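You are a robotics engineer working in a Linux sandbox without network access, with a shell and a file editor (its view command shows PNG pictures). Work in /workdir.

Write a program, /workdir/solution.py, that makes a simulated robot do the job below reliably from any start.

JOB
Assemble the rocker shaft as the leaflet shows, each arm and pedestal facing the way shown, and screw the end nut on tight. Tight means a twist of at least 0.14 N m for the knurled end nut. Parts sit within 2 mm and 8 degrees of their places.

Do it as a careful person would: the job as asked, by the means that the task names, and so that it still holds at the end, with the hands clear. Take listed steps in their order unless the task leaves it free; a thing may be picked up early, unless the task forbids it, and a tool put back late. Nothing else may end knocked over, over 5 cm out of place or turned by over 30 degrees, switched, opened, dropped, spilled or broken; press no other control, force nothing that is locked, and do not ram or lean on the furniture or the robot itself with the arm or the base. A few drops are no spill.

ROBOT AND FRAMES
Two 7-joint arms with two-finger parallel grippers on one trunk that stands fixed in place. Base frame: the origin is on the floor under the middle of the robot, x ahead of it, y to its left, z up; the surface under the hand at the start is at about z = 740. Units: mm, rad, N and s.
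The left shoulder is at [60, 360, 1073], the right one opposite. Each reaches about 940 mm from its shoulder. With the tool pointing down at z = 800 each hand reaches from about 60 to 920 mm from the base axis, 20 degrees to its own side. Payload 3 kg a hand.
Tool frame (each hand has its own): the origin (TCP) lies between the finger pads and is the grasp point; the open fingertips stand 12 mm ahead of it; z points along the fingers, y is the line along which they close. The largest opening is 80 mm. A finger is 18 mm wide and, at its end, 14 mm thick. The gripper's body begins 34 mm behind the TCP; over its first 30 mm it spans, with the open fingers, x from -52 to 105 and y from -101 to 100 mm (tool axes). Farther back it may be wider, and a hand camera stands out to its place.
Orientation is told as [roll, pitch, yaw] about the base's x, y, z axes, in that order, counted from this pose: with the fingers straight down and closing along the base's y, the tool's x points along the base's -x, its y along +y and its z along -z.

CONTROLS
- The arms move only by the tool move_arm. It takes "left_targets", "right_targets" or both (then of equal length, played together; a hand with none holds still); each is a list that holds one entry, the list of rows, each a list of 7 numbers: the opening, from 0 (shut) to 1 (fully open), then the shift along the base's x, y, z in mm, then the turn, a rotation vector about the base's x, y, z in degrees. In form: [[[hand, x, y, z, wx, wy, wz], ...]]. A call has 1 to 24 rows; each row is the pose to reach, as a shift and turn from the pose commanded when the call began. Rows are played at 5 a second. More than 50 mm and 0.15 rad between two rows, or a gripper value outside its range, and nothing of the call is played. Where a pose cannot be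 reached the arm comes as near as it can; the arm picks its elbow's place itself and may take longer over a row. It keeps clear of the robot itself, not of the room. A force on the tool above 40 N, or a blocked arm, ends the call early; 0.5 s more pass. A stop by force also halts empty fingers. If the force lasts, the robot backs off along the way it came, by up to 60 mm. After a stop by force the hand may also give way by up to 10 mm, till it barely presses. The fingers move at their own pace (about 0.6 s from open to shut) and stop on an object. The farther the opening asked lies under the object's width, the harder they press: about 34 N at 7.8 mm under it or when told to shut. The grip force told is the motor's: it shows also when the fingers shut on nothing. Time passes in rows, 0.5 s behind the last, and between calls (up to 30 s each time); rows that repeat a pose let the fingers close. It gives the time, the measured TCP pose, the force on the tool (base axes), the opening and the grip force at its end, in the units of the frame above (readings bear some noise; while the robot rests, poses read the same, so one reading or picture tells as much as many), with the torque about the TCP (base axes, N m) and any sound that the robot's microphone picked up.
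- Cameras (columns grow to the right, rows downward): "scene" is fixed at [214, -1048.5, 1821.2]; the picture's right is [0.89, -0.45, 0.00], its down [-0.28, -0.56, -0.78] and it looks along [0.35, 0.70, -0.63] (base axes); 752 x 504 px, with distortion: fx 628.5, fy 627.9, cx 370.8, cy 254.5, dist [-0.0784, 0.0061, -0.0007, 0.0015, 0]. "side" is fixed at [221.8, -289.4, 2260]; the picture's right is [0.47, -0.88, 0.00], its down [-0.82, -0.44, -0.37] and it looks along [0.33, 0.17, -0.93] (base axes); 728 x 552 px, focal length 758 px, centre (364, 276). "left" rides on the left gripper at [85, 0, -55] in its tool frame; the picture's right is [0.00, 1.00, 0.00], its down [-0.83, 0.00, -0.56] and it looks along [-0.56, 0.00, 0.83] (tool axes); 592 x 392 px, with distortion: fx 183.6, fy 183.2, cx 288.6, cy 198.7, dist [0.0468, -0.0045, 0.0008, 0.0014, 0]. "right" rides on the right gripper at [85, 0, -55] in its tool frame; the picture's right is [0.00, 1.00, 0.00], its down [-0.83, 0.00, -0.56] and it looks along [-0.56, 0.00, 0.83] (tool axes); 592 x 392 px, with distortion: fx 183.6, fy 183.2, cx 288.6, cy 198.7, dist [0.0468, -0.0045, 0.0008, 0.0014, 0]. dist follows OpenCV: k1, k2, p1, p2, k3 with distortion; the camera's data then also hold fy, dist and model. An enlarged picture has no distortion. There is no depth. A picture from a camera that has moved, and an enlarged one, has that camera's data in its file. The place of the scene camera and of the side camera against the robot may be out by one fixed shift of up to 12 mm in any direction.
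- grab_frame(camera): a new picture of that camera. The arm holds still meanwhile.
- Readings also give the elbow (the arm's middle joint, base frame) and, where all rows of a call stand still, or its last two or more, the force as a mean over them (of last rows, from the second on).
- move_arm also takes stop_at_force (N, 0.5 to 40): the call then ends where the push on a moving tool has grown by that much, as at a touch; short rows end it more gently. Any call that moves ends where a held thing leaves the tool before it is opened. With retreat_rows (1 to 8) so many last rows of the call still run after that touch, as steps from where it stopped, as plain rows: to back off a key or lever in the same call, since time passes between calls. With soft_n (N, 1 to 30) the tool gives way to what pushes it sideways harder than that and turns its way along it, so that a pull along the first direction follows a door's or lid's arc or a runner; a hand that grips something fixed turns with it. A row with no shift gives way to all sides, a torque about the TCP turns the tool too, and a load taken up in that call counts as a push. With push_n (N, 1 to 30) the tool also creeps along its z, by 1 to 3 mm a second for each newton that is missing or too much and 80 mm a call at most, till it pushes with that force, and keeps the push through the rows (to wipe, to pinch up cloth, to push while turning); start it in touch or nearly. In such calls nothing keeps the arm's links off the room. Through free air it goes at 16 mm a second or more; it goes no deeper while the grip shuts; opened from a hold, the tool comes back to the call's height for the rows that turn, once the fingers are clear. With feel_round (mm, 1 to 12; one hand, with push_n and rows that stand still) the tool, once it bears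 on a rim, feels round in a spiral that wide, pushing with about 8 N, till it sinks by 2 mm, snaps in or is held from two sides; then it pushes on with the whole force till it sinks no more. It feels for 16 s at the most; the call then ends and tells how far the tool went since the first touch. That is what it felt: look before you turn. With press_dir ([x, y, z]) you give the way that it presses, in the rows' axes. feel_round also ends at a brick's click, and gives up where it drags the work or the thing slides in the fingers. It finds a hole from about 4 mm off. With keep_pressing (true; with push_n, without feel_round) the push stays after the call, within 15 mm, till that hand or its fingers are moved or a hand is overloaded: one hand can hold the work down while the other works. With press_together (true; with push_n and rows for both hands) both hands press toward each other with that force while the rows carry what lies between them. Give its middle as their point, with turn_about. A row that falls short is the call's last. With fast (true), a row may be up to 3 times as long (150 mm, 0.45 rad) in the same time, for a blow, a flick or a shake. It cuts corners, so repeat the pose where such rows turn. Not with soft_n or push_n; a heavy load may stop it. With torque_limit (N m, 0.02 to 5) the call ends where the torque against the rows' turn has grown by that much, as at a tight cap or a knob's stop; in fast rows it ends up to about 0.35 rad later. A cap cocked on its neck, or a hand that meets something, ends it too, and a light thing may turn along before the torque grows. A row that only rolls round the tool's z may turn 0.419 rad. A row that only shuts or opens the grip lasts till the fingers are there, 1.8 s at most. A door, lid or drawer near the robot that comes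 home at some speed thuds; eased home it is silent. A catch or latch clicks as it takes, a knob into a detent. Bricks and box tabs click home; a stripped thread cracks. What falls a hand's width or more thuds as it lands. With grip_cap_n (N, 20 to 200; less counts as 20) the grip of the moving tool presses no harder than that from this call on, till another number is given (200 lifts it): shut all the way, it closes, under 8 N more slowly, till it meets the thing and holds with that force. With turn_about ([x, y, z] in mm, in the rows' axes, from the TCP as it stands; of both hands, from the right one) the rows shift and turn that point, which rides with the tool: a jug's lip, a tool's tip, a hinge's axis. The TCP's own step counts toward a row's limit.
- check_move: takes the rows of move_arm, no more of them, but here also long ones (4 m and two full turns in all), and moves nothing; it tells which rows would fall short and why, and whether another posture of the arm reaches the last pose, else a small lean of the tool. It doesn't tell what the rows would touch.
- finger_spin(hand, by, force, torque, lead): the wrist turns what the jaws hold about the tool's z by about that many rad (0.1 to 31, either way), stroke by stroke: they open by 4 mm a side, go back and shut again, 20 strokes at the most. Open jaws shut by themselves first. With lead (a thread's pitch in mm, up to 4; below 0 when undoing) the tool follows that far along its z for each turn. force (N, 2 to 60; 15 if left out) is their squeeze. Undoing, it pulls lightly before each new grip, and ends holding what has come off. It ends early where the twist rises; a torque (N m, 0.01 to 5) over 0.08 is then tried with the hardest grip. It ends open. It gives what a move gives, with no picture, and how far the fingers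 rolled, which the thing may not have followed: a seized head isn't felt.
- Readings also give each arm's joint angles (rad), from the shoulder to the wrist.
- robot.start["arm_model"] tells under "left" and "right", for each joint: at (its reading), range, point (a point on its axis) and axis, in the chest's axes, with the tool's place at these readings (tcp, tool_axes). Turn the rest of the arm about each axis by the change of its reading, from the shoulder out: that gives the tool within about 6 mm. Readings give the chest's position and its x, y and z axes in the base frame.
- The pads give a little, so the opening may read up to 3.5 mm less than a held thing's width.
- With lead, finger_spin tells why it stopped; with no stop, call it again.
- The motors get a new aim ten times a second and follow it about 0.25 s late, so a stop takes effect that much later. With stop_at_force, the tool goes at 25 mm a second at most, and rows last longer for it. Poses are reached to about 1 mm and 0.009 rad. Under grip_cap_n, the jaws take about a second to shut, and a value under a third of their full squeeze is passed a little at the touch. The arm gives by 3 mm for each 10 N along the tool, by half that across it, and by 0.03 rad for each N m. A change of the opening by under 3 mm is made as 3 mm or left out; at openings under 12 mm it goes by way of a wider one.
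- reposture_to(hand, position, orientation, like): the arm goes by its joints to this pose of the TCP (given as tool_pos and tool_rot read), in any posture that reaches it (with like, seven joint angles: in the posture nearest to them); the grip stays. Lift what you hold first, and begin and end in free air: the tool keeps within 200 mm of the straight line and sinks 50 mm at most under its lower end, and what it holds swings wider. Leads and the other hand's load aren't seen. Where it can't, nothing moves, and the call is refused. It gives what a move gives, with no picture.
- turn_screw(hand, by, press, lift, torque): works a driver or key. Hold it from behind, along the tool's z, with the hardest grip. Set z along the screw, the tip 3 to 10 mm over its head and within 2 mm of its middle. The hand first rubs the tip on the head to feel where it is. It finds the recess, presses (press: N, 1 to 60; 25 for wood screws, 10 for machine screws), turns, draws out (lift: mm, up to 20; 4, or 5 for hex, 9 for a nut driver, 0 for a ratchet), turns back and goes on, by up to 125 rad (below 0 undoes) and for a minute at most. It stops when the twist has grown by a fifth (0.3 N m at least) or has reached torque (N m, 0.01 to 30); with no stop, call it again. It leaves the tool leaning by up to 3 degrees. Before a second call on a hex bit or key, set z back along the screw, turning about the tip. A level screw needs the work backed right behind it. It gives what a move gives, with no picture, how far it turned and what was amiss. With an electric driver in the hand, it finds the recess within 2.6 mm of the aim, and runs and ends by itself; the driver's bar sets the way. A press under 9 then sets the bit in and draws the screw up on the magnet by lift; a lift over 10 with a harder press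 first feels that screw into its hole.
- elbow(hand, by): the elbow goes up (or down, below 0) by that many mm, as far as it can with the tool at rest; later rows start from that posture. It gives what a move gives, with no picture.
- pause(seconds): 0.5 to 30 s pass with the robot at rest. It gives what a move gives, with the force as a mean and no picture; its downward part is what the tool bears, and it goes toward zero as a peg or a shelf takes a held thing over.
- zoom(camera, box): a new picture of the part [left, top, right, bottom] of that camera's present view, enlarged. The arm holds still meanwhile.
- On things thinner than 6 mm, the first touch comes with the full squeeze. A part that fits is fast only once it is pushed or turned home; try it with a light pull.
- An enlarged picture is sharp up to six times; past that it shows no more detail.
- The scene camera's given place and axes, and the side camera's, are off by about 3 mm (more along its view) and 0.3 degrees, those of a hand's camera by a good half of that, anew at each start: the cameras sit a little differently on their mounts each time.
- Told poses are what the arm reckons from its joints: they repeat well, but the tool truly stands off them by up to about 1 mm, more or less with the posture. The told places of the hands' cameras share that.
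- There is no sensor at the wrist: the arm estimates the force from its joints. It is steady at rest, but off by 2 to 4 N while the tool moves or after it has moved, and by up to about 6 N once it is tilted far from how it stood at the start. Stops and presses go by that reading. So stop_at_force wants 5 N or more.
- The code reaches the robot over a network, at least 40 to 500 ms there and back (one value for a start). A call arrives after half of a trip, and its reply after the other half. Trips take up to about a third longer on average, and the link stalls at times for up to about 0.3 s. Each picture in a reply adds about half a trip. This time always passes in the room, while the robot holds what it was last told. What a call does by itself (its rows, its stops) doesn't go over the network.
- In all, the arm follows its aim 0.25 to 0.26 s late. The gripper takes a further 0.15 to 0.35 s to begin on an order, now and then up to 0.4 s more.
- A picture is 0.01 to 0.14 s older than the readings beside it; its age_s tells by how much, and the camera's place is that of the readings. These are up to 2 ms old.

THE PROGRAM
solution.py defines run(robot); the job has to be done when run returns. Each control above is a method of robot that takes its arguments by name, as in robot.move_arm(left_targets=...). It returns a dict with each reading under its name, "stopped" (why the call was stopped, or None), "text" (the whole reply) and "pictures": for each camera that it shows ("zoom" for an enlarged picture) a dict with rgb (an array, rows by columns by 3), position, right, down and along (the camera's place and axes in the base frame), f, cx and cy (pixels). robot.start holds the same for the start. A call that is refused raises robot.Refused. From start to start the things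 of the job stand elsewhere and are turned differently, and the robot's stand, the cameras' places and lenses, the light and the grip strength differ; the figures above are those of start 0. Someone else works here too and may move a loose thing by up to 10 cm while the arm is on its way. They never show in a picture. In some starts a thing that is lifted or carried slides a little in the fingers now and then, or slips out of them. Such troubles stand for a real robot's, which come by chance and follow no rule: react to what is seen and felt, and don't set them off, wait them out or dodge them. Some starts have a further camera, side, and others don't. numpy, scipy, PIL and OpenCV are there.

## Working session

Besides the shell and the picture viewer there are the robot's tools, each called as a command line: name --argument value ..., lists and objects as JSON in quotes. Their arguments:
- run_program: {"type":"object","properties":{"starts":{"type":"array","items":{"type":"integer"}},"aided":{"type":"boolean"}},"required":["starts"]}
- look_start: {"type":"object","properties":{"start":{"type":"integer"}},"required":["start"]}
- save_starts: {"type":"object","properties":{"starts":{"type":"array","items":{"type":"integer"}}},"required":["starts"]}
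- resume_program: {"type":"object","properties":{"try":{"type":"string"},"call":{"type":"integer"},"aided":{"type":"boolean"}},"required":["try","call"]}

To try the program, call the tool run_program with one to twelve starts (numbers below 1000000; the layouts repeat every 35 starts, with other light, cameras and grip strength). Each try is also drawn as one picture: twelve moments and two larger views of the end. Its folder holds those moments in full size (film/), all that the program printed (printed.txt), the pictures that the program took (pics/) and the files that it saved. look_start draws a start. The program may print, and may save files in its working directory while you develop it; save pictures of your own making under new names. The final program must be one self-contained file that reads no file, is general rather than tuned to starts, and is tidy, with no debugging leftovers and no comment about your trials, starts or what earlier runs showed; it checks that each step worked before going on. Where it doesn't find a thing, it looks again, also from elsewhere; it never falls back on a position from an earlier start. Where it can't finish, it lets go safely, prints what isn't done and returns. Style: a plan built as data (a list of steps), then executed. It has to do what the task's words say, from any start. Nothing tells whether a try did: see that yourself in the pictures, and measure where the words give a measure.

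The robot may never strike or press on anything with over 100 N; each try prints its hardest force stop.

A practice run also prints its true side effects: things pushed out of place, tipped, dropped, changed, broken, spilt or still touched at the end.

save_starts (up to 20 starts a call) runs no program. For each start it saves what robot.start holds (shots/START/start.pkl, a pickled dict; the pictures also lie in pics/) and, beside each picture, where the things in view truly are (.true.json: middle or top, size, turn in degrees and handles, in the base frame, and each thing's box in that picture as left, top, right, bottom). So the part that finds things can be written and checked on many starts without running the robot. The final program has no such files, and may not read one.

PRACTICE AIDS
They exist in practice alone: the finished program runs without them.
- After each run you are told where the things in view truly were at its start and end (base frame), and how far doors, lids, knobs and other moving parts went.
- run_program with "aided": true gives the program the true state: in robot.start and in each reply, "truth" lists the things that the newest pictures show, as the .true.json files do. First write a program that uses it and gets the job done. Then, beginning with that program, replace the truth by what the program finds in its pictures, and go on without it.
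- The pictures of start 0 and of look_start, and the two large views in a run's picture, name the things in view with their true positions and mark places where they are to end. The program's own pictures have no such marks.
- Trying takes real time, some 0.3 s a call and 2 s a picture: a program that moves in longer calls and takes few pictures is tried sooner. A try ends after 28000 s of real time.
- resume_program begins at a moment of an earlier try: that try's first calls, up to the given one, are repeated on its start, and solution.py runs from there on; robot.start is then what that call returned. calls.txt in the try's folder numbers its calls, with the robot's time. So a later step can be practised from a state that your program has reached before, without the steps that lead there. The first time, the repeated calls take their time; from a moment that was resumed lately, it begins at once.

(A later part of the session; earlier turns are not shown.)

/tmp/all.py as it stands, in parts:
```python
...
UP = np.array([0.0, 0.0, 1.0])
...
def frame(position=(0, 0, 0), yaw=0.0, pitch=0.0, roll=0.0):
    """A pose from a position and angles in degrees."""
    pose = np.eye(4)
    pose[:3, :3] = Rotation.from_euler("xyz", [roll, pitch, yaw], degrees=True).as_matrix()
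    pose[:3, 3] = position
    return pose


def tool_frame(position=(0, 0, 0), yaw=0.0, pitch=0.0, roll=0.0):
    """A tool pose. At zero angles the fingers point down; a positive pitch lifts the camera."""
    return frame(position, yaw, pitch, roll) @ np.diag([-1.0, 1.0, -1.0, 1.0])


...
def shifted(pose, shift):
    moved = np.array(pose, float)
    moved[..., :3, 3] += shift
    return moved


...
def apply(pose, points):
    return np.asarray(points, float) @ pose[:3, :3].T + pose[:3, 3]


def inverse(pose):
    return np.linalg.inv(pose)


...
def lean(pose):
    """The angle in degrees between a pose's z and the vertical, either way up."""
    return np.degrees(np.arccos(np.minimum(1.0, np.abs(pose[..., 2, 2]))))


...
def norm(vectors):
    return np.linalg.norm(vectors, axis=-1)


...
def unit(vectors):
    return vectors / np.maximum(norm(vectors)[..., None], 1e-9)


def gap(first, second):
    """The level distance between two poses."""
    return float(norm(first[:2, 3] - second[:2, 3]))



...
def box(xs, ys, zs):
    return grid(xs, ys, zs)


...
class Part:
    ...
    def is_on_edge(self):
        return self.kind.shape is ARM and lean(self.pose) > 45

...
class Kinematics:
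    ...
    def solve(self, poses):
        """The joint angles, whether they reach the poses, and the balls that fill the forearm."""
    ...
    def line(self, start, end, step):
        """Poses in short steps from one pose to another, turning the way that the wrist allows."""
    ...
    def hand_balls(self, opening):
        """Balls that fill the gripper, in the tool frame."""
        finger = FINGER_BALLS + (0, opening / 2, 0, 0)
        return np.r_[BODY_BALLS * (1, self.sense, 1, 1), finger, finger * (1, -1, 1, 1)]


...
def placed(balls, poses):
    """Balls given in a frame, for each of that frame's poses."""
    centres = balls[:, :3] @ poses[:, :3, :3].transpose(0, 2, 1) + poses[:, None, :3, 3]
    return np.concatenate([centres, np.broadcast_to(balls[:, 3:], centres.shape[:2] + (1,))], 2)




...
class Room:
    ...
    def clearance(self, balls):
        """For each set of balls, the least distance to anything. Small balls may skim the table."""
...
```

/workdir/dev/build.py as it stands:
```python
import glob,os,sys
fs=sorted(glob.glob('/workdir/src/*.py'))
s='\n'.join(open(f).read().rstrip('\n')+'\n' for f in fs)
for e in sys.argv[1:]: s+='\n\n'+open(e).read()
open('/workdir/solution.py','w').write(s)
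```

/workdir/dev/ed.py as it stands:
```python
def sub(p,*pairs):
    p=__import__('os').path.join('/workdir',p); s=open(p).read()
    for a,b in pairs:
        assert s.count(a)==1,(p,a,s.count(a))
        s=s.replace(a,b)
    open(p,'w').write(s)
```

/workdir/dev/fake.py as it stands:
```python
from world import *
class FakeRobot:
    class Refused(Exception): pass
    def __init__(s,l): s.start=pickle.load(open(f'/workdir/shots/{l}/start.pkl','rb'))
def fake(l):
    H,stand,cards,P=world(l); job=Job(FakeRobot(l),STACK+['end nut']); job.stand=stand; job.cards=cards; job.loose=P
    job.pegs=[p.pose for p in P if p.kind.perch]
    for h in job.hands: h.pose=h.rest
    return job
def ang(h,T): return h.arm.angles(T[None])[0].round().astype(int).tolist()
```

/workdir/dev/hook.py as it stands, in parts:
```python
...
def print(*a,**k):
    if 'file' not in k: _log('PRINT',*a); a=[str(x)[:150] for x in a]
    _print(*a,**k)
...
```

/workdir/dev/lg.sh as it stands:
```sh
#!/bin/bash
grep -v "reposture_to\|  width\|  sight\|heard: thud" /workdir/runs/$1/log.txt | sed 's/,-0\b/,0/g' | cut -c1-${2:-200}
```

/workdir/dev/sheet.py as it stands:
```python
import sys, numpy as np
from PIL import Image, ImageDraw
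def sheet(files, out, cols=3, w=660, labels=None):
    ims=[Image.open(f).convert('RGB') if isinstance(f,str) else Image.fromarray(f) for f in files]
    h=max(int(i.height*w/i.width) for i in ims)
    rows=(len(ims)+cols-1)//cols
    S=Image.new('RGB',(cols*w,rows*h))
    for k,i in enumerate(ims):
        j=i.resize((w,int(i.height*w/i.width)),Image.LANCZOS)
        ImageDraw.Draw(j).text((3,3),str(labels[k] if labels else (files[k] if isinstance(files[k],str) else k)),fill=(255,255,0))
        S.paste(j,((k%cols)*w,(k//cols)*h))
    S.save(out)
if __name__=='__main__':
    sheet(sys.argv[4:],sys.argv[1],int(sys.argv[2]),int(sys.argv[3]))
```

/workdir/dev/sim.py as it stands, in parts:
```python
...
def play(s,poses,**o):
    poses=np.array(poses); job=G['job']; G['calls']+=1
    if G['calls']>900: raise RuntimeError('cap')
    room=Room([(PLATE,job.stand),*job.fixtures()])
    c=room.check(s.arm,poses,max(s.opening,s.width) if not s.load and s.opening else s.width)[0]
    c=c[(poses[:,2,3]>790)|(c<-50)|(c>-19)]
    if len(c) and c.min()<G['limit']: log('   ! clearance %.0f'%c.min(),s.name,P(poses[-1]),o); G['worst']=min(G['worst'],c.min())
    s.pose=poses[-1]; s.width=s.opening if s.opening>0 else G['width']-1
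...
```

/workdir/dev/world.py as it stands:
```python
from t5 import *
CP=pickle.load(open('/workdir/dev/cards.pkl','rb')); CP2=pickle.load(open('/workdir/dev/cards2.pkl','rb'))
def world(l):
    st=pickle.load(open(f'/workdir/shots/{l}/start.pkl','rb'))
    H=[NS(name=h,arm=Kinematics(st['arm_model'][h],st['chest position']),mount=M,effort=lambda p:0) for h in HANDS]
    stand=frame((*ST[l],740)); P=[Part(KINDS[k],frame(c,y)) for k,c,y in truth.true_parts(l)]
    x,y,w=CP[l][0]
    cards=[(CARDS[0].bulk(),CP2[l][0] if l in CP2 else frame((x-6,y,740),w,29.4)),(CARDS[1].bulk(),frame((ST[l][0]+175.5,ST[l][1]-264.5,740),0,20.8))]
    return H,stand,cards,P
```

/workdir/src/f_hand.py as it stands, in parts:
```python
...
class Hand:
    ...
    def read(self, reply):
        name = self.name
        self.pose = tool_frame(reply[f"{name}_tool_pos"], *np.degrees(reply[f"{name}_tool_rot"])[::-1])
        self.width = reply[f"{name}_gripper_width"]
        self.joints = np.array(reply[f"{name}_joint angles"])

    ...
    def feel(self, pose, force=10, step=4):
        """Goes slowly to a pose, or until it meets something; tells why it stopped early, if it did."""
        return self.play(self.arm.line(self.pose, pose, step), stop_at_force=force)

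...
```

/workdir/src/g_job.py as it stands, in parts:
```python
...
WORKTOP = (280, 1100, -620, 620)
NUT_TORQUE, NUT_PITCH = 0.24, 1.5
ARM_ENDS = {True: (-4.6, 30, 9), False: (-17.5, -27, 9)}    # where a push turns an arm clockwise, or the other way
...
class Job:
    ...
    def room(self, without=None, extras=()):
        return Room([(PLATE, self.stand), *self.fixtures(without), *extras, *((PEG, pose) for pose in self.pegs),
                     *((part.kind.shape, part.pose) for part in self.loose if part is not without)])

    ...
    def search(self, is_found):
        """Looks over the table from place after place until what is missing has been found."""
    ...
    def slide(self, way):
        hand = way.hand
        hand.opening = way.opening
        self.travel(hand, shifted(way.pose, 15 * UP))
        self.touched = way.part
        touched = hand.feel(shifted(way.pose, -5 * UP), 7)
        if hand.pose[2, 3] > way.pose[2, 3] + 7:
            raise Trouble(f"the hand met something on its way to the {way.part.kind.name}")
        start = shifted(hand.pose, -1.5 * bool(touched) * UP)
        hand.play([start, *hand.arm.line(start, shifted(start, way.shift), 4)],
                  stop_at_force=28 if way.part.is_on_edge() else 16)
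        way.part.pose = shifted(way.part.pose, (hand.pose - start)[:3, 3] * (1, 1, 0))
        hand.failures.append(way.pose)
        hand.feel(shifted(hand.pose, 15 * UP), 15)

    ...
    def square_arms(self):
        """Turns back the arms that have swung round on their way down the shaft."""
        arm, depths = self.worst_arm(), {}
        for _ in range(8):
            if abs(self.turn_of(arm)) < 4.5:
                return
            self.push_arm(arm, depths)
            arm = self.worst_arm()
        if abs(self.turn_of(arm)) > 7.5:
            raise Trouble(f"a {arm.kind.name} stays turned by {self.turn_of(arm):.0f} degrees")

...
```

```bash
cd /workdir; grep EXP $(ls -d runs/* | tail -1)/log.txt | cut -c14-220
```

```text
var 0 spot 0 [-19.  27. -57.] z-2.2 cmd [-26. -43.] hand [-24.9 -41.6  -0.3] part [-26. -42.] F [1.7, 0.7, 3.2] None [2.9, 2.0, 5.9] 
 var 1 spot 0 [-85.  27. -57.] z-2.6 cmd [10. 49.] hand [11.2 46.1 -0.5] part [11. 47.] F [-2.7, 2.8, 8.7] [-4.5, 4.7, 16.7, np.float64(2.4)] [0.5, -0.3, 13.9] 
 var 2 spot 0 [-122.   27.  -57.] z-2.2 cmd [ 45. -22.] hand [ 44.4 -22.4  -0.1] part [ 45. -22.] F [1.6, 1.0, 6.6] None [0.0, 0.2, 7.0] 
 var 0 spot 1 [-21.  -4. -48.] z3.2 cmd [-31.  39.] hand [-31.3  39.5  -1.7] part [-4.  5.] F [-0.4, 0.0, -0.8] None [-0.2, -0.2, -1.5] 
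 var 1 spot 1 [-21.  -4. -48.] z3.1 cmd [-44. -24.] hand [-43.9 -23.7  -2.9] part [-34. -18.] F [-1.5, 0.2, 0.5] [-2.4, 0.1, 6.3, np.float64(2.6)] [0.8, 1.3, 0.7] 
 var 2 spot 1 [-21.  -4. -48.] z3.0 cmd [19. 46.] hand [18.6 45.8 -0.5] part [18. 46.] F [-1.5, 0.8, -0.1] None [-1.0, -0.1, 7.1] 
 var 0 spot 0 [-136.   28.  -53.] z-2.9 cmd [-31. -39.] hand [-30.2 -38.5  -0.6] part [-30. -37.] F [-2.9, 2.7, 8.7] None [0.5, 2.9, 9.8] 
 var 1 spot 0 [-171.   28.  -53.] z-2.7 cmd [38. 33.] hand [37.3 30.7 -1. ] part [37. 31.] F [1.2, 2.1, 5.6] [-0.1, 3.4, 13.0, np.float64(2.5)] [-0.4, -2.6, 9.7] 
 var 2 spot 0 [-171.   28.  -53.] z-2.6 cmd [ -9. -49.] hand [ -7.7 -49.4  -0.5] part [ -8. -49.] F [-0.6, 1.7, 5.5] None [0.6, 3.1, 8.4] 
 var 0 spot 4 [-67. -15.  51.] z2.9 cmd [41. 29.] hand [41.5 29.  -1.8] part [30. 23.] F [2.3, 0.8, 2.4] None [1.3, 0.5, 0.5] 
 var 1 spot 4 [-67. -15.  51.] z2.8 cmd [-50.  -3.] hand [-50.1  -3.3  -0.4] part [-51.  -3.] F [1.2, -0.1, 2.4] [1.0, -0.5, 7.8, np.float64(2.6)] [2.1, 0.4, 9.9] 
 trouble the left hand has no clear route
 var 0 spot 0 [-6. 19. 44.] z0.5 cmd [-35.  36.] hand [-35.   35.5  -0.4] part [-35.  35.] F [-0.8, 1.2, 3.0] None [0.6, -0.4, 5.5] 
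 var 1 spot 0 [-6. 19. 44.] z-0.1 cmd [ 49. -10.] hand [ 48.8 -10.1  -0.6] part [ 49. -10.] F [0.4, 1.0, 3.6] [-0.9, 2.8, 10.6, np.float64(2.5)] [-2.4, 2.4, 9.3] 
 var 2 spot 0 [-6. 19. 44.] z-0.3 cmd [ 45. -22.] hand [ 44.9 -22.2  -0.4] part [ 45. -23.] F [-0.8, 0.8, 4.4] None [-3.0, 1.8, 8.5] 
 var 0 spot 1 [121.  26. -42.] z2.8 cmd [-46.  19.] hand [-46.   19.   -1.5] part [-42.  27.] F [0.7, -0.1, 1.1] None [1.6, -1.2, 0.5] 
 var 1 spot 1 [121.  26. -42.] z2.8 cmd [  0. -50.] hand [  0.6 -49.4  -0.5] part [  0. -50.] F [1.7, 1.1, 1.5] [1.6, 2.3, 7.8, np.float64(2.6)] [1.4, 3.1, 7.7] 
 var 2 spot 1 [121.  26. -42.] z2.6 cmd [16. 47.] hand [16.  45.1 -0.4] part [16. 47.] F [1.5, 1.0, 2.3] None [0.3, -2.7, 8.5] 
 var 0 spot 0 [-77. -16.  50.] z0.0 cmd [ 22. -45.] hand [ 21.8 -45.5  -1.7] part [ 14. -24.] F [1.0, -0.2, 1.5] None [1.2, 0.6, 0.6] 
 var 1 spot 0 [-77. -16.  50.] z0.2 cmd [-48.  14.] hand [-46.7  14.2  -0.4] part [-48.  14.] F [1.6, 0.5, 1.2] [1.3, 1.5, 6.9, np.float64(2.7)] [3.6, -1.1, 8.1] 
 var 2 spot 0 [-57. -16.  50.] z-0.1 cmd [-36. -35.] hand [-35.7 -35.1 -15.3] part [  0. -26.] F [1.5, 0.5, 2.5] None [1.2, -0.1, 0.5] it fell short
```

```bash
cd /workdir/dev; python3 - <<'EOF'
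from ed import sub
sub('src/g_job.py',('''        start = shifted(hand.pose, -1.5 * bool(touched) * UP)
        hand.play([start, *hand.arm.line(start, shifted(start, way.shift), 4)],
                  stop_at_force=28 if way.part.is_on_edge() else 16)
''','''        if touched:
            hand.play([shifted(hand.pose, -PRESS * UP)] * 2)
        start = hand.pose
        hand.feel(shifted(start, way.shift), 25 if way.part.is_on_edge() else 16)
'''),('''NUT_TORQUE, NUT_PITCH''','''PRESS = 3.0     # how far past the touch a fingertip is sent to slide a part; the arm gives by that much
NUT_TORQUE, NUT_PITCH'''))
EOF
time OMP_NUM_THREADS=1 python3 sim.py
```

```text
L0/0 ok aside 2 slides [9] troubles 0 worst 9 calls 251 cpu 15
L1/0 ok aside 0 slides [] troubles 0 worst -1 calls 224 cpu 9
L2/0 ok aside 1 slides [] troubles 0 worst 9 calls 238 cpu 13
L3/0 ok aside 1 slides [] troubles 0 worst 9 calls 235 cpu 9
L4/0 ok aside 1 slides [7] troubles 0 worst 9 calls 239 cpu 14
L5/0 ok aside 3 slides [13, 9] troubles 1 worst -99 calls 280 cpu 106
L6/0 ok aside 0 slides [13] troubles 0 worst 9 calls 226 cpu 15
L7/0 ok aside 1 slides [] troubles 0 worst 9 calls 240 cpu 9
L8/0 ok aside 0 slides [5] troubles 0 worst 9 calls 233 cpu 16
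L9/0 ok aside 2 slides [8, 4] troubles 0 worst 9 calls 260 cpu 45
L10/0 ok aside 2 slides [14] troubles 0 worst 9 calls 255 cpu 20
L11/0 ok aside 1 slides [] troubles 0 worst 9 calls 237 cpu 9
L12/0 ok aside 1 slides [] troubles 0 worst 9 calls 236 cpu 17
L13/0 ok aside 3 slides [8, 9] troubles 0 worst 9 calls 267 cpu 31
L14/0 ok aside 1 slides [] troubles 0 worst 9 calls 230 cpu 9
L15/0 ok aside 0 slides [] troubles 0 worst 9 calls 221 cpu 7
L16/0 ok aside 2 slides [7] troubles 0 worst 9 calls 252 cpu 16
L17/0 ok aside 1 slides [] troubles 0 worst 9 calls 236 cpu 9
L18/0 ok aside 0 slides [] troubles 0 worst 9 calls 220 cpu 8
L19/0 ok aside 0 slides [8, 11] troubles 0 worst 9 calls 231 cpu 33
L20/0 ok aside 1 slides [12] troubles 0 worst 9 calls 243 cpu 29
L21/0 ok aside 1 slides [] troubles 0 worst 9 calls 241 cpu 9
L22/0 ok aside 0 slides [] troubles 0 worst -1 calls 222 cpu 8
L23/0 ok aside 0 slides [4] troubles 0 worst 9 calls 223 cpu 31
L24/0 FAIL aside 1 slides [] troubles 6 worst 9 calls 159 cpu 14
L25/0 ok aside 1 slides [6, 13] troubles 0 worst 9 calls 254 cpu 40
L26/0 ok aside 1 slides [10] troubles 0 worst 9 calls 243 cpu 17
L27/0 ok aside 2 slides [16] troubles 0 worst 9 calls 256 cpu 14
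L28/0 ok aside 0 slides [] troubles 0 worst 9 calls 225 cpu 8
L29/0 ok aside 1 slides [] troubles 0 worst 9 calls 234 cpu 14
L30/0 ok aside 1 slides [13, 9] troubles 0 worst 9 calls 256 cpu 52
L31/0 ok aside 0 slides [8] troubles 0 worst 9 calls 225 cpu 25
L32/0 ok aside 1 slides [7] troubles 0 worst 9 calls 245 cpu 17
L33/0 ok aside 1 slides [4] troubles 0 worst -1 calls 245 cpu 21
L34/0 ok aside 0 slides [] troubles 0 worst 9 calls 224 cpu 8
real	6m6.404s
user	11m56.027s
sys	0m1.520s
```

```bash
cd /workdir; sed -i 's/if abs(self.turn_of(arm)) < 4.5:/if abs(self.turn_of(arm)) < 4:/' src/g_job.py; python3 dev/build.py dev/hook.py
```

```text
(no output)
```

run_program --starts '[160,161,162,163,165,166,167,168]' --aided true

```text
start 160: the program ran to its end; ended at 1043 s after 532 calls; force stops 0; side effects: none; picture: runs/027_start160/film.png
truly, at the start (base frame, mm): shaft washer middle [780.0, -263.0, 756.0], turned -91.0 degrees; red rocker arm middle [546.0, -129.0, 749.0], turned 97.0 degrees; shaft pedestal middle [798.0, -36.0, 751.0], turned 153.0 degrees; blue rocker arm middle [695.0, 158.0, 749.0], turned -147.0 degrees; shaft washer middle [772.0, -199.0, 756.0], turned -80.0 degrees; spacer spring middle [648.0, -212.0, 752.0], turned -26.0 degrees; shaft washer middle [720.0, -270.0, 756.0], turned -83.0 degrees; blue rocker arm middle [617.0, 67.0, 749.0], turned 126.0 degrees; shaft pedestal middle [722.0, 51.0, 751.0], turned 17.0 degrees; red rocker arm middle [490.0, 3.0, 749.0], turned -72.0 degrees; shaft washer middle [712.0, -206.0, 756.0], turned -89.0 degrees; knurled end nut middle [733.0, -378.0, 749.0], turned 68.0 degrees; washer rack middle [746.0, -235.0, 749.0], turned -83.0 degrees; leaflet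 middle [917.0, 256.0, 873.0], turned -93.0 degrees
truly, at the end (base frame, mm): shaft washer middle [670.0, -80.0, 775.0], turned -85.0 degrees; red rocker arm middle [668.0, -73.0, 914.0], turned -92.0 degrees; shaft pedestal middle [678.0, -80.0, 894.0], turned -90.0 degrees; blue rocker arm middle [668.0, -74.0, 826.0], turned -91.0 degrees; shaft washer middle [670.0, -80.0, 863.0], turned -83.0 degrees; spacer spring middle [670.0, -80.0, 850.0], turned -39.0 degrees; shaft washer middle [670.0, -80.0, 836.0], turned -83.0 degrees; blue rocker arm middle [669.0, -73.0, 874.0], turned -92.0 degrees; shaft pedestal middle [678.0, -79.0, 806.0], turned -88.0 degrees; red rocker arm middle [669.0, -74.0, 786.0], turned -94.0 degrees; shaft washer middle [670.0, -79.0, 924.0], turned -31.0 degrees; knurled end nut middle [670.0, -80.0, 936.0], turned 75.0 degrees
thread pedestal - the pedestal slipped from the fingers
Done: the rocker shaft is assembled and its nut is tight.
real 1082 s

start 161: the program ran to its end; ended at 830 s after 435 calls; force stops 0; side effects: none; picture: runs/027_start161/film.png
truly, at the start (base frame, mm): shaft washer middle [726.0, -313.0, 756.0], turned -97.0 degrees; red rocker arm middle [609.0, 314.0, 749.0], turned -67.0 degrees; shaft pedestal middle [528.0, 73.0, 751.0], turned -88.0 degrees; blue rocker arm middle [420.0, 144.0, 749.0], turned 114.0 degrees; shaft washer middle [724.0, -249.0, 756.0], turned -86.0 degrees; spacer spring middle [731.0, 48.0, 752.0], turned 95.0 degrees; shaft washer middle [666.0, -314.0, 756.0], turned -89.0 degrees; blue rocker arm middle [498.0, -33.0, 749.0], turned -139.0 degrees; shaft pedestal middle [831.0, -114.0, 751.0], turned -6.0 degrees; red rocker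 arm middle [694.0, 294.0, 749.0], turned 81.0 degrees; shaft washer middle [664.0, -250.0, 756.0], turned -95.0 degrees; knurled end nut middle [515.0, -219.0, 749.0], turned -37.0 degrees; washer rack middle [695.0, -282.0, 749.0], turned -89.0 degrees
truly, at the end (base frame, mm): shaft washer middle [670.0, -80.0, 836.0], turned -94.0 degrees; red rocker arm middle [668.0, -74.0, 914.0], turned -92.0 degrees; shaft pedestal middle [678.0, -80.0, 806.0], turned -92.0 degrees; blue rocker arm middle [668.0, -74.0, 874.0], turned -87.0 degrees; shaft washer middle [670.0, -80.0, 775.0], turned -36.0 degrees; spacer spring middle [670.0, -80.0, 850.0], turned 65.0 degrees; shaft washer middle [670.0, -80.0, 924.0], turned -89.0 degrees; blue rocker arm middle [669.0, -74.0, 826.0], turned -93.0 degrees; shaft pedestal middle [678.0, -79.0, 894.0], turned -87.0 degrees; red rocker arm middle [668.0, -74.0, 786.0], turned -89.0 degrees; shaft washer middle [670.0, -80.0, 863.0], turned -98.0 degrees; knurled end nut middle [670.0, -80.0, 936.0], turned -37.0 degrees
Done: the rocker shaft is assembled and its nut is tight.
real 871 s

start 162: the program ran to its end; ended at 742 s after 382 calls; force stops 0; side effects: none; picture: runs/027_start162/film.png
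truly, at the start (base frame, mm): shaft washer middle [829.0, -136.0, 756.0], turned -72.0 degrees; red rocker arm middle [501.0, 312.0, 749.0], turned 102.0 degrees; shaft pedestal middle [797.0, 246.0, 751.0], turned -160.0 degrees; blue rocker arm middle [586.0, 350.0, 749.0], turned 121.0 degrees; shaft washer middle [801.0, -78.0, 756.0], turned -61.0 degrees; spacer spring middle [711.0, -262.0, 752.0], turned -179.0 degrees; shaft washer middle [775.0, -162.0, 756.0], turned -64.0 degrees; blue rocker arm middle [459.0, 131.0, 749.0], turned -152.0 degrees; shaft pedestal middle [667.0, -61.0, 751.0], turned 78.0 degrees; red rocker arm middle [694.0, 287.0, 749.0], turned 39.0 degrees; shaft washer middle [747.0, -105.0, 756.0], turned -70.0 degrees; knurled end nut middle [562.0, -91.0, 749.0], turned -29.0 degrees
truly, at the end (base frame, mm): shaft washer middle [720.0, 70.0, 863.0], turned -73.0 degrees; red rocker arm middle [718.0, 76.0, 914.0], turned -91.0 degrees; shaft pedestal middle [728.0, 70.0, 806.0], turned -88.0 degrees; blue rocker arm middle [718.0, 76.0, 874.0], turned -93.0 degrees; shaft washer middle [720.0, 70.0, 924.0], turned -1.0 degrees; spacer spring middle [720.0, 71.0, 850.0], turned -168.0 degrees; shaft washer middle [720.0, 70.0, 836.0], turned -64.0 degrees; blue rocker arm middle [718.0, 76.0, 826.0], turned -88.0 degrees; shaft pedestal middle [728.0, 70.0, 894.0], turned -91.0 degrees; red rocker arm middle [718.0, 76.0, 786.0], turned -91.0 degrees; shaft washer middle [720.0, 70.0, 775.0], turned -100.0 degrees; knurled end nut middle [720.0, 70.0, 936.0], turned -25.0 degrees
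Done: the rocker shaft is assembled and its nut is tight.
real 780 s

start 163: the program ran to its end; ended at 844 s after 420 calls; force stops 0; side effects: none; picture: runs/027_start163/film.png
truly, at the start (base frame, mm): shaft washer middle [753.0, -124.0, 756.0], turned -95.0 degrees; red rocker arm middle [545.0, 243.0, 749.0], turned -86.0 degrees; shaft pedestal middle [849.0, 147.0, 751.0], turned -40.0 degrees; blue rocker arm middle [752.0, 465.0, 749.0], turned 67.0 degrees; shaft washer middle [749.0, -60.0, 756.0], turned -84.0 degrees; spacer spring middle [636.0, 286.0, 752.0], turned 31.0 degrees; shaft washer middle [693.0, -128.0, 756.0], turned -87.0 degrees; blue rocker arm middle [555.0, 154.0, 749.0], turned -10.0 degrees; shaft pedestal middle [480.0, 337.0, 751.0], turned -26.0 degrees; red rocker arm middle [701.0, 376.0, 749.0], turned -157.0 degrees; shaft washer middle [689.0, -64.0, 756.0], turned -93.0 degrees; knurled end nut middle [618.0, 2.0, 749.0], turned -178.0 degrees; washer rack middle [721.0, -94.0, 749.0], turned -87.0 degrees
truly, at the end (base frame, mm): shaft washer middle [720.0, 120.0, 924.0], turned 26.0 degrees; red rocker arm middle [718.0, 126.0, 786.0], turned -88.0 degrees; shaft pedestal middle [728.0, 120.0, 806.0], turned -91.0 degrees; blue rocker arm middle [718.0, 126.0, 826.0], turned -91.0 degrees; shaft washer middle [720.0, 120.0, 836.0], turned -84.0 degrees; spacer spring middle [720.0, 120.0, 850.0], turned 52.0 degrees; shaft washer middle [720.0, 120.0, 863.0], turned -89.0 degrees; blue rocker arm middle [718.0, 126.0, 874.0], turned -91.0 degrees; shaft pedestal middle [728.0, 119.0, 894.0], turned -92.0 degrees; red rocker arm middle [719.0, 126.0, 914.0], turned -94.0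 degrees; shaft washer middle [720.0, 120.0, 775.0], turned -145.0 degrees; knurled end nut middle [720.0, 120.0, 936.0], turned -176.0 degrees
thread red arm - the jaws did not shut on the red arm
Done: the rocker shaft is assembled and its nut is tight.
real 892 s

start 165: the program ran to its end; ended at 606 s after 361 calls; force stops 0; side effects: none; picture: runs/027_start165/film.png
truly, at the start (base frame, mm): shaft washer middle [808.0, -225.0, 756.0], turned -108.0 degrees; red rocker arm middle [529.0, 297.0, 749.0], turned 64.0 degrees; shaft pedestal middle [574.0, 82.0, 751.0], turned -38.0 degrees; blue rocker arm middle [734.0, 155.0, 749.0], turned -163.0 degrees; shaft washer middle [819.0, -162.0, 756.0], turned -97.0 degrees; spacer spring middle [668.0, -147.0, 752.0], turned 163.0 degrees; shaft washer middle [748.0, -215.0, 756.0], turned -100.0 degrees; blue rocker arm middle [765.0, 241.0, 749.0], turned 102.0 degrees; shaft pedestal middle [890.0, -44.0, 751.0], turned 163.0 degrees; red rocker arm middle [618.0, 271.0, 749.0], turned 177.0 degrees; shaft washer middle [760.0, -152.0, 756.0], turned -106.0 degrees; knurled end nut middle [584.0, -19.0, 749.0], turned 66.0 degrees
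truly, at the end (base frame, mm): shaft washer middle [720.0, -30.0, 775.0], turned -109.0 degrees; red rocker arm middle [529.0, 297.0, 749.0], turned 64.0 degrees; shaft pedestal middle [728.0, -30.0, 806.0], turned -92.0 degrees; blue rocker arm middle [718.0, -24.0, 826.0], turned -92.0 degrees; shaft washer middle [819.0, -162.0, 756.0], turned -97.0 degrees; spacer spring middle [720.0, -31.0, 850.0], turned 157.0 degrees; shaft washer middle [720.0, -30.0, 836.0], turned -101.0 degrees; blue rocker arm middle [718.0, -24.0, 874.0], turned -90.0 degrees; shaft pedestal middle [901.0, -27.0, 751.0], turned 152.0 degrees; red rocker arm middle [718.0, -24.0, 786.0], turned -93.0 degrees; shaft washer middle [720.0, -31.0, 863.0], turned -77.0 degrees; knurled end nut middle [584.0, -19.0, 749.0], turned 66.0 degrees
thread pedestal - the pedestal lies where no hand can take it
thread pedestal - the pedestal lies where no hand can take it
thread pedestal - the pedestal lies where no hand can take it
thread pedestal - the pedestal lies where no hand can take it
thread pedestal - the pedestal lies where no hand can take it
thread pedestal - the pedestal lies where no hand can take it
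Not done: thread pedestal, thread red arm, thread washer, square_arms, screw_on end nut, square_arms, withdraw
real 638 s

start 166: the program ran to its end; ended at 880 s after 465 calls; force stops 0; side effects: none; picture: runs/027_start166/film.png
truly, at the start (base frame, mm): shaft washer middle [760.0, -293.0, 756.0], turned -108.0 degrees; red rocker arm middle [593.0, 43.0, 749.0], turned 74.0 degrees; shaft pedestal middle [734.0, 234.0, 751.0], turned -64.0 degrees; blue rocker arm middle [600.0, 263.0, 749.0], turned 93.0 degrees; shaft washer middle [771.0, -230.0, 756.0], turned -97.0 degrees; spacer spring middle [613.0, -285.0, 752.0], turned 142.0 degrees; shaft washer middle [701.0, -283.0, 756.0], turned -100.0 degrees; blue rocker arm middle [534.0, -153.0, 749.0], turned 175.0 degrees; shaft pedestal middle [517.0, -41.0, 751.0], turned -73.0 degrees; red rocker arm middle [431.0, -10.0, 749.0], turned -168.0 degrees; shaft washer middle [712.0, -220.0, 756.0], turned -106.0 degrees; knurled end nut middle [785.0, -25.0, 749.0], turned 113.0 degrees; leaflet middle [884.0, 247.0, 873.0], turned -91.0 degrees
truly, at the end (base frame, mm): shaft washer middle [670.0, -80.0, 836.0], turned -108.0 degrees; red rocker arm middle [668.0, -74.0, 914.0], turned -90.0 degrees; shaft pedestal middle [678.0, -80.0, 806.0], turned -92.0 degrees; blue rocker arm middle [669.0, -74.0, 874.0], turned -92.0 degrees; shaft washer middle [670.0, -80.0, 775.0], turned -98.0 degrees; spacer spring middle [670.0, -80.0, 850.0], turned 147.0 degrees; shaft washer middle [670.0, -80.0, 863.0], turned -107.0 degrees; blue rocker arm middle [668.0, -74.0, 826.0], turned -92.0 degrees; shaft pedestal middle [678.0, -80.0, 894.0], turned -89.0 degrees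; red rocker arm middle [668.0, -74.0, 786.0], turned -91.0 degrees; shaft washer middle [670.0, -80.0, 924.0], turned -168.0 degrees; knurled end nut middle [670.0, -80.0, 936.0], turned 115.0 degrees
thread spring - the spring slipped from the fingers
thread washer - the washer slipped from the fingers
Done: the rocker shaft is assembled and its nut is tight.
real 900 s

start 167: the program ran to its end; ended at 945 s after 462 calls; force stops 0; side effects: none; picture: runs/027_start167/film.png
truly, at the start (base frame, mm): shaft washer middle [780.0, -228.0, 756.0], turned -95.0 degrees; red rocker arm middle [842.0, -83.0, 749.0], turned 164.0 degrees; shaft pedestal middle [758.0, 198.0, 751.0], turned -176.0 degrees; blue rocker arm middle [493.0, 2.0, 749.0], turned 173.0 degrees; shaft washer middle [776.0, -165.0, 756.0], turned -84.0 degrees; spacer spring middle [533.0, -177.0, 752.0], turned -130.0 degrees; shaft washer middle [720.0, -232.0, 756.0], turned -87.0 degrees; blue rocker arm middle [772.0, 141.0, 749.0], turned 4.0 degrees; shaft pedestal middle [825.0, 320.0, 751.0], turned 73.0 degrees; red rocker arm middle [600.0, -175.0, 749.0], turned -115.0 degrees; shaft washer middle [716.0, -168.0, 756.0], turned -93.0 degrees; knurled end nut middle [619.0, -77.0, 749.0], turned 4.0 degrees
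truly, at the end (base frame, mm): shaft washer middle [720.0, -30.0, 863.0], turned -113.0 degrees; red rocker arm middle [718.0, -24.0, 786.0], turned -89.0 degrees; shaft pedestal middle [728.0, -30.0, 806.0], turned -93.0 degrees; blue rocker arm middle [718.0, -24.0, 874.0], turned -91.0 degrees; shaft washer middle [720.0, -30.0, 924.0], turned -113.0 degrees; spacer spring middle [721.0, -30.0, 850.0], turned -125.0 degrees; shaft washer middle [720.0, -30.0, 836.0], turned -86.0 degrees; blue rocker arm middle [718.0, -24.0, 826.0], turned -91.0 degrees; shaft pedestal middle [728.0, -30.0, 894.0], turned -91.0 degrees; red rocker arm middle [718.0, -24.0, 914.0], turned -90.0 degrees; shaft washer middle [720.0, -30.0, 775.0], turned -62.0 degrees; knurled end nut middle [720.0, -30.0, 936.0], turned 6.0 degrees
make_room - the fingers met something on their way to the red arm
thread blue arm - the jaws did not shut on the blue arm
Done: the rocker shaft is assembled and its nut is tight.
real 960 s

start 168: the program ran to its end; ended at 1029 s after 530 calls; force stops 0; side effects: none; picture: runs/027_start168/film.png
truly, at the start (base frame, mm): shaft washer middle [703.0, -294.0, 756.0], turned -117.0 degrees; red rocker arm middle [632.0, 80.0, 749.0], turned -154.0 degrees; shaft pedestal middle [460.0, -49.0, 751.0], turned -131.0 degrees; blue rocker arm middle [466.0, 179.0, 749.0], turned 37.0 degrees; shaft washer middle [724.0, -234.0, 756.0], turned -106.0 degrees; spacer spring middle [509.0, -137.0, 752.0], turned 91.0 degrees; shaft washer middle [647.0, -275.0, 756.0], turned -109.0 degrees; blue rocker arm middle [620.0, 295.0, 749.0], turned 170.0 degrees; shaft pedestal middle [544.0, -76.0, 751.0], turned -104.0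 degrees; red rocker arm middle [736.0, 228.0, 749.0], turned -126.0 degrees; shaft washer middle [668.0, -214.0, 756.0], turned -115.0 degrees; knurled end nut middle [441.0, -245.0, 749.0], turned 126.0 degrees
truly, at the end (base frame, mm): shaft washer middle [670.0, -80.0, 836.0], turned -110.0 degrees; red rocker arm middle [668.0, -74.0, 786.0], turned -91.0 degrees; shaft pedestal middle [678.0, -81.0, 894.0], turned -93.0 degrees; blue rocker arm middle [668.0, -74.0, 874.0], turned -92.0 degrees; shaft washer middle [670.0, -80.0, 775.0], turned -145.0 degrees; spacer spring middle [670.0, -79.0, 850.0], turned 93.0 degrees; shaft washer middle [670.0, -80.0, 924.0], turned -114.0 degrees; blue rocker arm middle [668.0, -74.0, 826.0], turned -89.0 degrees; shaft pedestal middle [678.0, -80.0, 806.0], turned -91.0 degrees; red rocker arm middle [668.0, -74.0, 914.0], turned -94.0 degrees; shaft washer middle [670.0, -80.0, 863.0], turned -146.0 degrees; knurled end nut middle [670.0, -80.0, 936.0], turned 131.0 degrees
thread pedestal - the pedestal slipped from the fingers
thread washer - the washer slipped from the fingers
Done: the rocker shaft is assembled and its nut is tight.
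real 1071 s
```

```bash
cd /workdir; dev/lg.sh 027_start165 330 | sed -E 's/\|[-0-9]*,0,0\)/)/g' | sed -n 3,22p; for r in 163 167; do echo == $r; dev/lg.sh 027_start$r 300 | sed -E 's/\|[-0-9]*,0,0\)/)/g' | grep -B3 -A5 "PRINT.*\(jaws\|met\)" | cut -c1-250; done
```

```text
  38 c42 stand (721.9,-30.9,740.0) cards ['(860.6,257.7,740.0|0,29,0)', '(899.6,-294.8,740.0|-1,21,0)'] 12
  51 c49   saw v005_top pedestal(892.6,-35.6,740.0)err(0.3,0.7,0|1)
  51 c49 SLIDE pedestal right (894.7,-59.1,809.2|119,-26,-56) [-73. -42.   0.] cost 30.0 clear 4
  72 c54    stop: move_arm stopped in row 6 (right hand): the force on the tool changed by as much as was asked; the  ('r', [895.0, -59.5, 812.7], [0.4, 1.6, 2.2])
  91 c64   saw v006_top
  91 c64 look_over [819. -78. 740.]
 102 c72   saw v007_top washer(809.1,-225.7,755.0)err(1.1,0.7,0|0) washer(749.7,-215.3,755.0)err(1.7,0.3,0|0) washer(760.9,-152.0,755.0)err(0.9,0.0,0|0) washer(820.2,-162.5,755.0)err(1.2,0.5,0|0) pedestal(901.7,-32.4,740.0)err(2.2,0.4,0|1) spring(669.1,-147.8,739.7)err(1.1,0.8,0|0)
 112 c78   saw v008_top pedestal(901.9,-32.1,740.0)err(2.4,0.7,0|1)
 112 c78 SLIDE pedestal right (900.8,-61.1,808.0|-64,33,60) [-18. -31.   0.] cost 49.1 clear 4
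 135 c83    stop: move_arm stopped in row 7 (right hand): the force on the tool changed by as much as was asked; the  ('r', [901.3, -61.0, 811.4], [1.9, 2.2, 1.5])
 165 c96   saw v009_top pedestal(901.1,-28.6,740.0)err(0.3,0.3,0|0)
 165 c96 SLIDE pedestal right (899.0,-49.0,809.3|-59,28,58) [-18. -31.   0.] cost 49.6 clear 4
 195 c104    stop: move_arm stopped in row 6 (right hand): the force on the tool changed by as much as was asked; the  ('r', [899.3, -49.3, 812.5], [1.3, 1.0, 2.5])
 218 c115   saw v010_top pedestal(905.9,-19.1,740.0)err(1.1,0.8,0|0)
 225 c121   saw v011_top washer(749.0,-214.7,755.0)err(1.0,0.3,0|0)
 231 c127   saw v012_top washer(808.0,-225.1,755.0)err(0.0,0.1,0|0)
 236 c133   saw v013_top washer(749.0,-214.8,755.0)err(1.0,0.2,0|0)
 242 c139   saw v014_top washer(807.5,-224.8,755.0)err(-0.5,0.2,0|0)
 242 c139 TAKE washer right (807.5,-224.8,763.0) open 44.0 cost 5.6 to (721.9,-30.9,916.0)
 258 c150   load v016_load [-0.1 -0.  -0.7] [ 0.  -0.3 -0. ] share 0.97
== 163
 150 c89   seat v009_stand washer dz 0.7 turn 0 tilt 0
 161 c97   saw v010_top red arm(696.2,371.5,740.0)err(0.2,0.0,0|0)
 161 c97 TAKE red arm left (696.2,371.5,756.0) open 42.0 cost 6.9 to (719.8,120.1,931.0)
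 172 c102 PRINT thread red arm - the jaws did not shut on the red arm
 172 c102 RECOVER ['(695.9,372.1,755.9)', '(400.0,-520.1,1100.3)']
 187 c110   saw v011_top
 187 c110 look_over [696. 372. 740.]
 200 c120   saw v012_top red arm(614.8,326.4,740.0)err(-0.4,0.0,0|0) red arm(546.9,236.4,740.0)err(-0.7,0.5,0|1) blue arm(753.0,470.7,740.0)err(0.6,-1.0,0|0) pedestal(806.0,276.9,740.0)err(0.2,-1.1,0|-2) spring(635.2,285.0,739.7)err(-0.8,-1.0,0|-0)
 210 c126   saw v013_top red arm(547.8,237.2,740.0)err(0.2,0.3,0|0)
== 167
  76 c59   saw v006_top red arm(844.2,-118.3,740.0)err(-1.2,0.8,0|0)
  76 c59 TAKE red arm right (842.0,-118.1,757.2|-6,-18,0) open 42.0 cost 8.4 to (580.9,58.0,757.2|114,-18,0)
  83 c62    stop: move_arm stopped in row 8 (right hand): the arm was blocked; the commanded pose is now the measured ('r', [841.4, -118.5, 763.8], [-2.7, 2.2, -0.3])
  83 c62 PRINT make_room - the fingers met something on their way to the red arm
  83 c62 RECOVER ['(400.0,519.5,1100.1)', '(841.4,-118.5,763.8|-6,-18,0)']
  94 c64 stand (720.6,-30.1,740.0) cards ['(885.7,247.1,740.0|1,29,0)', '(893.3,-294.3,740.0|-1,21,0)'] 12
  98 c70   saw v007_top red arm(844.2,-118.4,740.0)err(-1.1,0.9,0|1)
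  98 c70 TAKE red arm right (843.0,-120.0,763.8|-5,-9,14) open 42.0 cost 9.7 to (578.2,59.2,763.8|-35,-9,0)
 122 c79    stop: move_arm stopped in row 8 (right hand): the force on the tool changed by as much as was asked; the  ('r', [579.4, 60.1, 767.5], [-1.9, 0.9, 0.5])
--
 278 c164   seat v019_stand pedestal dz 0.8 turn -0 tilt 0
 283 c170   saw v020_top blue arm(778.5,144.0,740.0)err(0.4,0.4,0|0)
 283 c170 TAKE blue arm left (778.5,144.0,756.0) open 42.0 cost 6.5 to (720.3,-29.4,931.0)
 295 c175 PRINT thread blue arm - the jaws did not shut on the blue arm
 295 c175 RECOVER ['(778.4,143.6,756.0)', '(400.5,-519.9,1100.6)']
 311 c183   saw v021_top
 311 c183 look_over [779. 144. 740.]
 317 c191   saw v022_top blue arm(701.0,113.7,740.0)err(0.7,0.5,0|1) pedestal(833.5,318.4,740.0)err(0.9,0.7,0|-0)
 324 c197   saw v023_top blue arm(700.9,114.0,740.0)err(0.6,0.8,0|1)
```

```bash
cd /workdir/dev; cat > t43.py <<'EOF'
from lib import *
import re
num=r'(-?[\d.]+)'; PP=r'\('+','.join([num]*3)+r'\|'+','.join([num]*3)+r'\)'
for run in sorted(glob.glob('/workdir/runs/0[12][0-9]_start*')):
    if not os.path.exists(run+'/log.txt') or run[-12:-9]<sys.argv[1]: continue
    L=open(run+'/log.txt').read().split('\n'); seen=[]
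    def parts(l): return [(m[0],frame(np.float64(m[1:4]),*np.float64(m[4:7]))) for m in re.findall(r'(pedestal|red arm|blue arm|end nut|washer)'+PP,l)]
    for i,l in enumerate(L):
        if ' saw ' in l and parts(l): seen=parts(l)
        m=re.search(r'SLIDE (.*) (left|right) '+PP+r' \[ *'+num+' +'+num,l)
        if m:
            g=m.groups(); T=tool_frame(np.float64(g[2:5]),*np.float64(g[5:8])); d=np.r_[np.float64(g[8:10]),0]
            C=apply(T,box((-9,9),(-54,-40,40,54),(12,))); w=np.exp(C[:,2].min()-C[:,2])[:,None]; c=(w*C).sum(0)/w.sum()
            P=min((p for k,p in seen if k==g[0]),key=lambda p:norm(p[:3,3]-c)); loc=apply(inverse(P),c)
            nxt=next(([p for k,p in parts(x) if k==g[0] and gap(p,P)<170] for x in L[i:] if ' saw ' in x and any(k==g[0] and gap(p,P)<170 for k,p in parts(x))),[P])
            mv=apply(min(nxt,key=lambda p:gap(p,P)),loc)-c; z=re.search(r'\[[-\d.]+, [-\d.]+, ([\d.]+)\]',' '.join(L[i+1:i+4]))
            print(run[-12:-9],run[-3:],g[0][-8:].ljust(8),g[5:8],'lean %.0f'%lean(T),'spot',loc[:2].round(),'dir(part)',(d@P[:3,:3])[:2].round(),'along %.0f of %.0f'%(mv@unit(d),norm(d)),'finger.dir %.1f'%(unit(T[:3,2]*(1,1,0))@unit(d)),'dz',z and round(float(z[1])-T[2,3],1))
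EOF
OMP_NUM_THREADS=1 python3 t43.py 019 | tr -d "'"; cat > t44.py <<'EOF'
from fake import *
job=fake(27); h=job.hands[1]; T=tool_frame((841.4,-118.5,763.8),-6,-18)
j,ok,F=h.arm.solve(T[None]); print(j.round(2)); B=np.r_[F[0],placed(h.arm.hand_balls(42),T[None])[0]]
job.loose=[p for p in job.loose if gap(p.pose,T)>30]
c=job.room().clearance(B[:,None]); 
for i in np.argsort(c)[:6]: print(i,B[i].round(),c[i].round(1))
EOF
python3 t44.py; ls ../runs/027_start167/pics | head -3
```

```text
019 140 end nut  (-118, 46, -9) lean 47 spot [-0. -0.] dir(part) [-35.  -9.] along 36 of 36 finger.dir -0.5 dz 2.0
019 142 pedestal (162, 24, 12) lean 27 spot [ 0. -0.] dir(part) [-10.  72.] along 13 of 73 finger.dir 0.5 dz 1.1
019 144 blue arm (1, -25, -7) lean 26 spot [0. 0.] dir(part) [19. 57.] along 57 of 60 finger.dir -0.9 dz 1.9
019 145 pedestal (-159, -20, 20) lean 28 spot [-0. -0.] dir(part) [ 15. -18.] along 77 of 24 finger.dir -0.6 dz 0.0
019 145 pedestal (-156, -4, 21) lean 21 spot [-10.   0.] dir(part) [-60.  -4.] along 41 of 60 finger.dir -0.5 dz 3.8
019 145 pedestal (-159, -10, 18) lean 21 spot [-0. -0.] dir(part) [-24.  -3.] along 26 of 24 finger.dir -0.1 dz 1.6
019 146 end nut  (141, -13, -44) lean 46 spot [-0.  0.] dir(part) [-25. -93.] along 92 of 96 finger.dir -1.0 dz 1.9
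020 148 blue arm (172, 20, -42) lean 46 spot [ -1. -27.] dir(part) [ 33. -49.] along 59 of 59 finger.dir -1.0 dz 1.0
020 150 pedestal (-6, -24, -3) lean 24 spot [-1.  0.] dir(part) [-93.  23.] along 97 of 96 finger.dir -0.0 dz 1.7
020 153 blue arm (180, 0, -36) lean 36 spot [ 3. 40.] dir(part) [-107.  -19.] along 108 of 108 finger.dir -0.9 dz 1.8
020 156 end nut  (177, -8, 39) lean 40 spot [-0.  0.] dir(part) [-37. 139.] along 94 of 144 finger.dir -0.9 dz 2.6
020 156 pedestal (-51, 18, 54) lean 56 spot [ 26. -16.] dir(part) [  3. -48.] along -0 of 48 finger.dir 0.1 dz 3.8
020 156 pedestal (-27, -38, -46) lean 57 spot [-0. -9.] dir(part) [  4. -35.] along 11 of 35 finger.dir -0.8 dz 3.1
020 156 pedestal (-167, -12, 59) lean 60 spot [ 26. -16.] dir(part) [ -17. -107.] along 13 of 108 finger.dir -0.9 dz 3.2
020 156 pedestal (37, 34, -58) lean 64 spot [ 27. -16.] dir(part) [-15. -70.] along 11 of 72 finger.dir -1.0 dz 3.0
020 156 pedestal (-180, 1, 42) lean 42 spot [ 26. -16.] dir(part) [-18. -82.] along 13 of 84 finger.dir -0.9 dz 3.3
020 156 pedestal (-170, -11, 45) lean 46 spot [ 26. -16.] dir(part) [-22. -81.] along 12 of 84 finger.dir -0.9 dz 3.2
020 156 pedestal (-157, -8, 48) lean 49 spot [ 0. -0.] dir(part) [ 31. -52.] along 60 of 60 finger.dir -0.5 dz 1.7
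020 159 blue arm (176, -3, 33) lean 33 spot [ -1. -27.] dir(part) [  2. -36.] along 34 of 36 finger.dir -0.1 dz 1.2
020 159 pedestal (-152, -10, 32) lean 33 spot [26. 16.] dir(part) [ 45. -16.] along -4 of 48 finger.dir 0.0 dz 3.5
020 159 pedestal (34, 9, -20) lean 22 spot [ 26. -16.] dir(part) [35.  7.] along 4 of 35 finger.dir 0.6 dz 3.4
020 159 pedestal (168, 24, -60) lean 63 spot [26. 16.] dir(part) [47.  9.] along 3 of 48 finger.dir -0.9 dz 3.6
020 159 pedestal (-55, -4, -11) lean 12 spot [26. 16.] dir(part) [22. 11.] along 24 of 24 finger.dir 1.0 dz 4.0
020 159 pedestal (-153, -12, 25) lean 28 spot [ 26. -16.] dir(part) [ 24. -27.] along 37 of 36 finger.dir -0.3 dz 3.3
020 159 red arm  (-91, -25, -6) lean 26 spot [ -1. -27.] dir(part) [  9. -71.] along 2 of 72 finger.dir -1.0 dz 3.2
020 159 red arm  (136, 62, -1) lean 62 spot [1. 7.] dir(part) [  37. -127.] along 35 of 132 finger.dir -0.5 dz 0.7
027 160 pedestal (-106, -27, -4) lean 27 spot [  0. -10.] dir(part) [-46. -71.] along 8 of 84 finger.dir -0.6 dz 2.3
027 163 pedestal (57, 30, -44) lean 51 spot [-0.  0.] dir(part) [ 83. 118.] along 142 of 144 finger.dir -1.0 dz -1.5
027 165 pedestal (119, -26, -56) lean 60 spot [ 26. -16.] dir(part) [ 60. -59.] along -9 of 84 finger.dir -1.0 dz 3.5
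027 165 pedestal (-64, 33, 60) lean 65 spot [ 26. -16.] dir(part) [36. -3.] along -3 of 36 finger.dir -1.0 dz 3.4
027 165 pedestal (-59, 28, 58) lean 62 spot [ 26. -16.] dir(part) [36. -1.] along -11 of 36 finger.dir -1.0 dz 3.2
027 166 end nut  (3, -11, 10) lean 15 spot [-0.  0.] dir(part) [-72. 125.] along 139 of 144 finger.dir 0.3 dz 1.7
027 166 washer   (-4, 14, -5) lean 15 spot [-0.  0.] dir(part) [-36.   0.] along 34 of 36 finger.dir 1.0 dz 2.7
027 167 red arm  (18, -19, -10) lean 21 spot [-0.  0.] dir(part) [31. 19.] along 36 of 36 finger.dir 0.4 dz 0.5
027 168 washer   (-177, -0, -31) lean 31 spot [ 0. -0.] dir(part) [-54. -94.] along 106 of 108 finger.dir -0.8 dz 3.5
027 168 washer   (3, -4, 26) lean 26 spot [-0. -0.] dir(part) [ 42. -73.] along 84 of 84 finger.dir -0.8 dz 2.7
[[ 0.31  1.19  0.    1.05 -0.22  0.62  0.58]]
97 [841. -85. 752.   2.] -2.0
91 [848. -86. 754.   2.] -2.0
88 [847. -96. 754.   2.] -2.0
94 [840. -95. 752.   2.] -2.0
95 [838. -95. 759.   2.] -1.2
98 [839. -85. 759.   2.] -1.2
000_left.json
000_left.png
000_right.json
```

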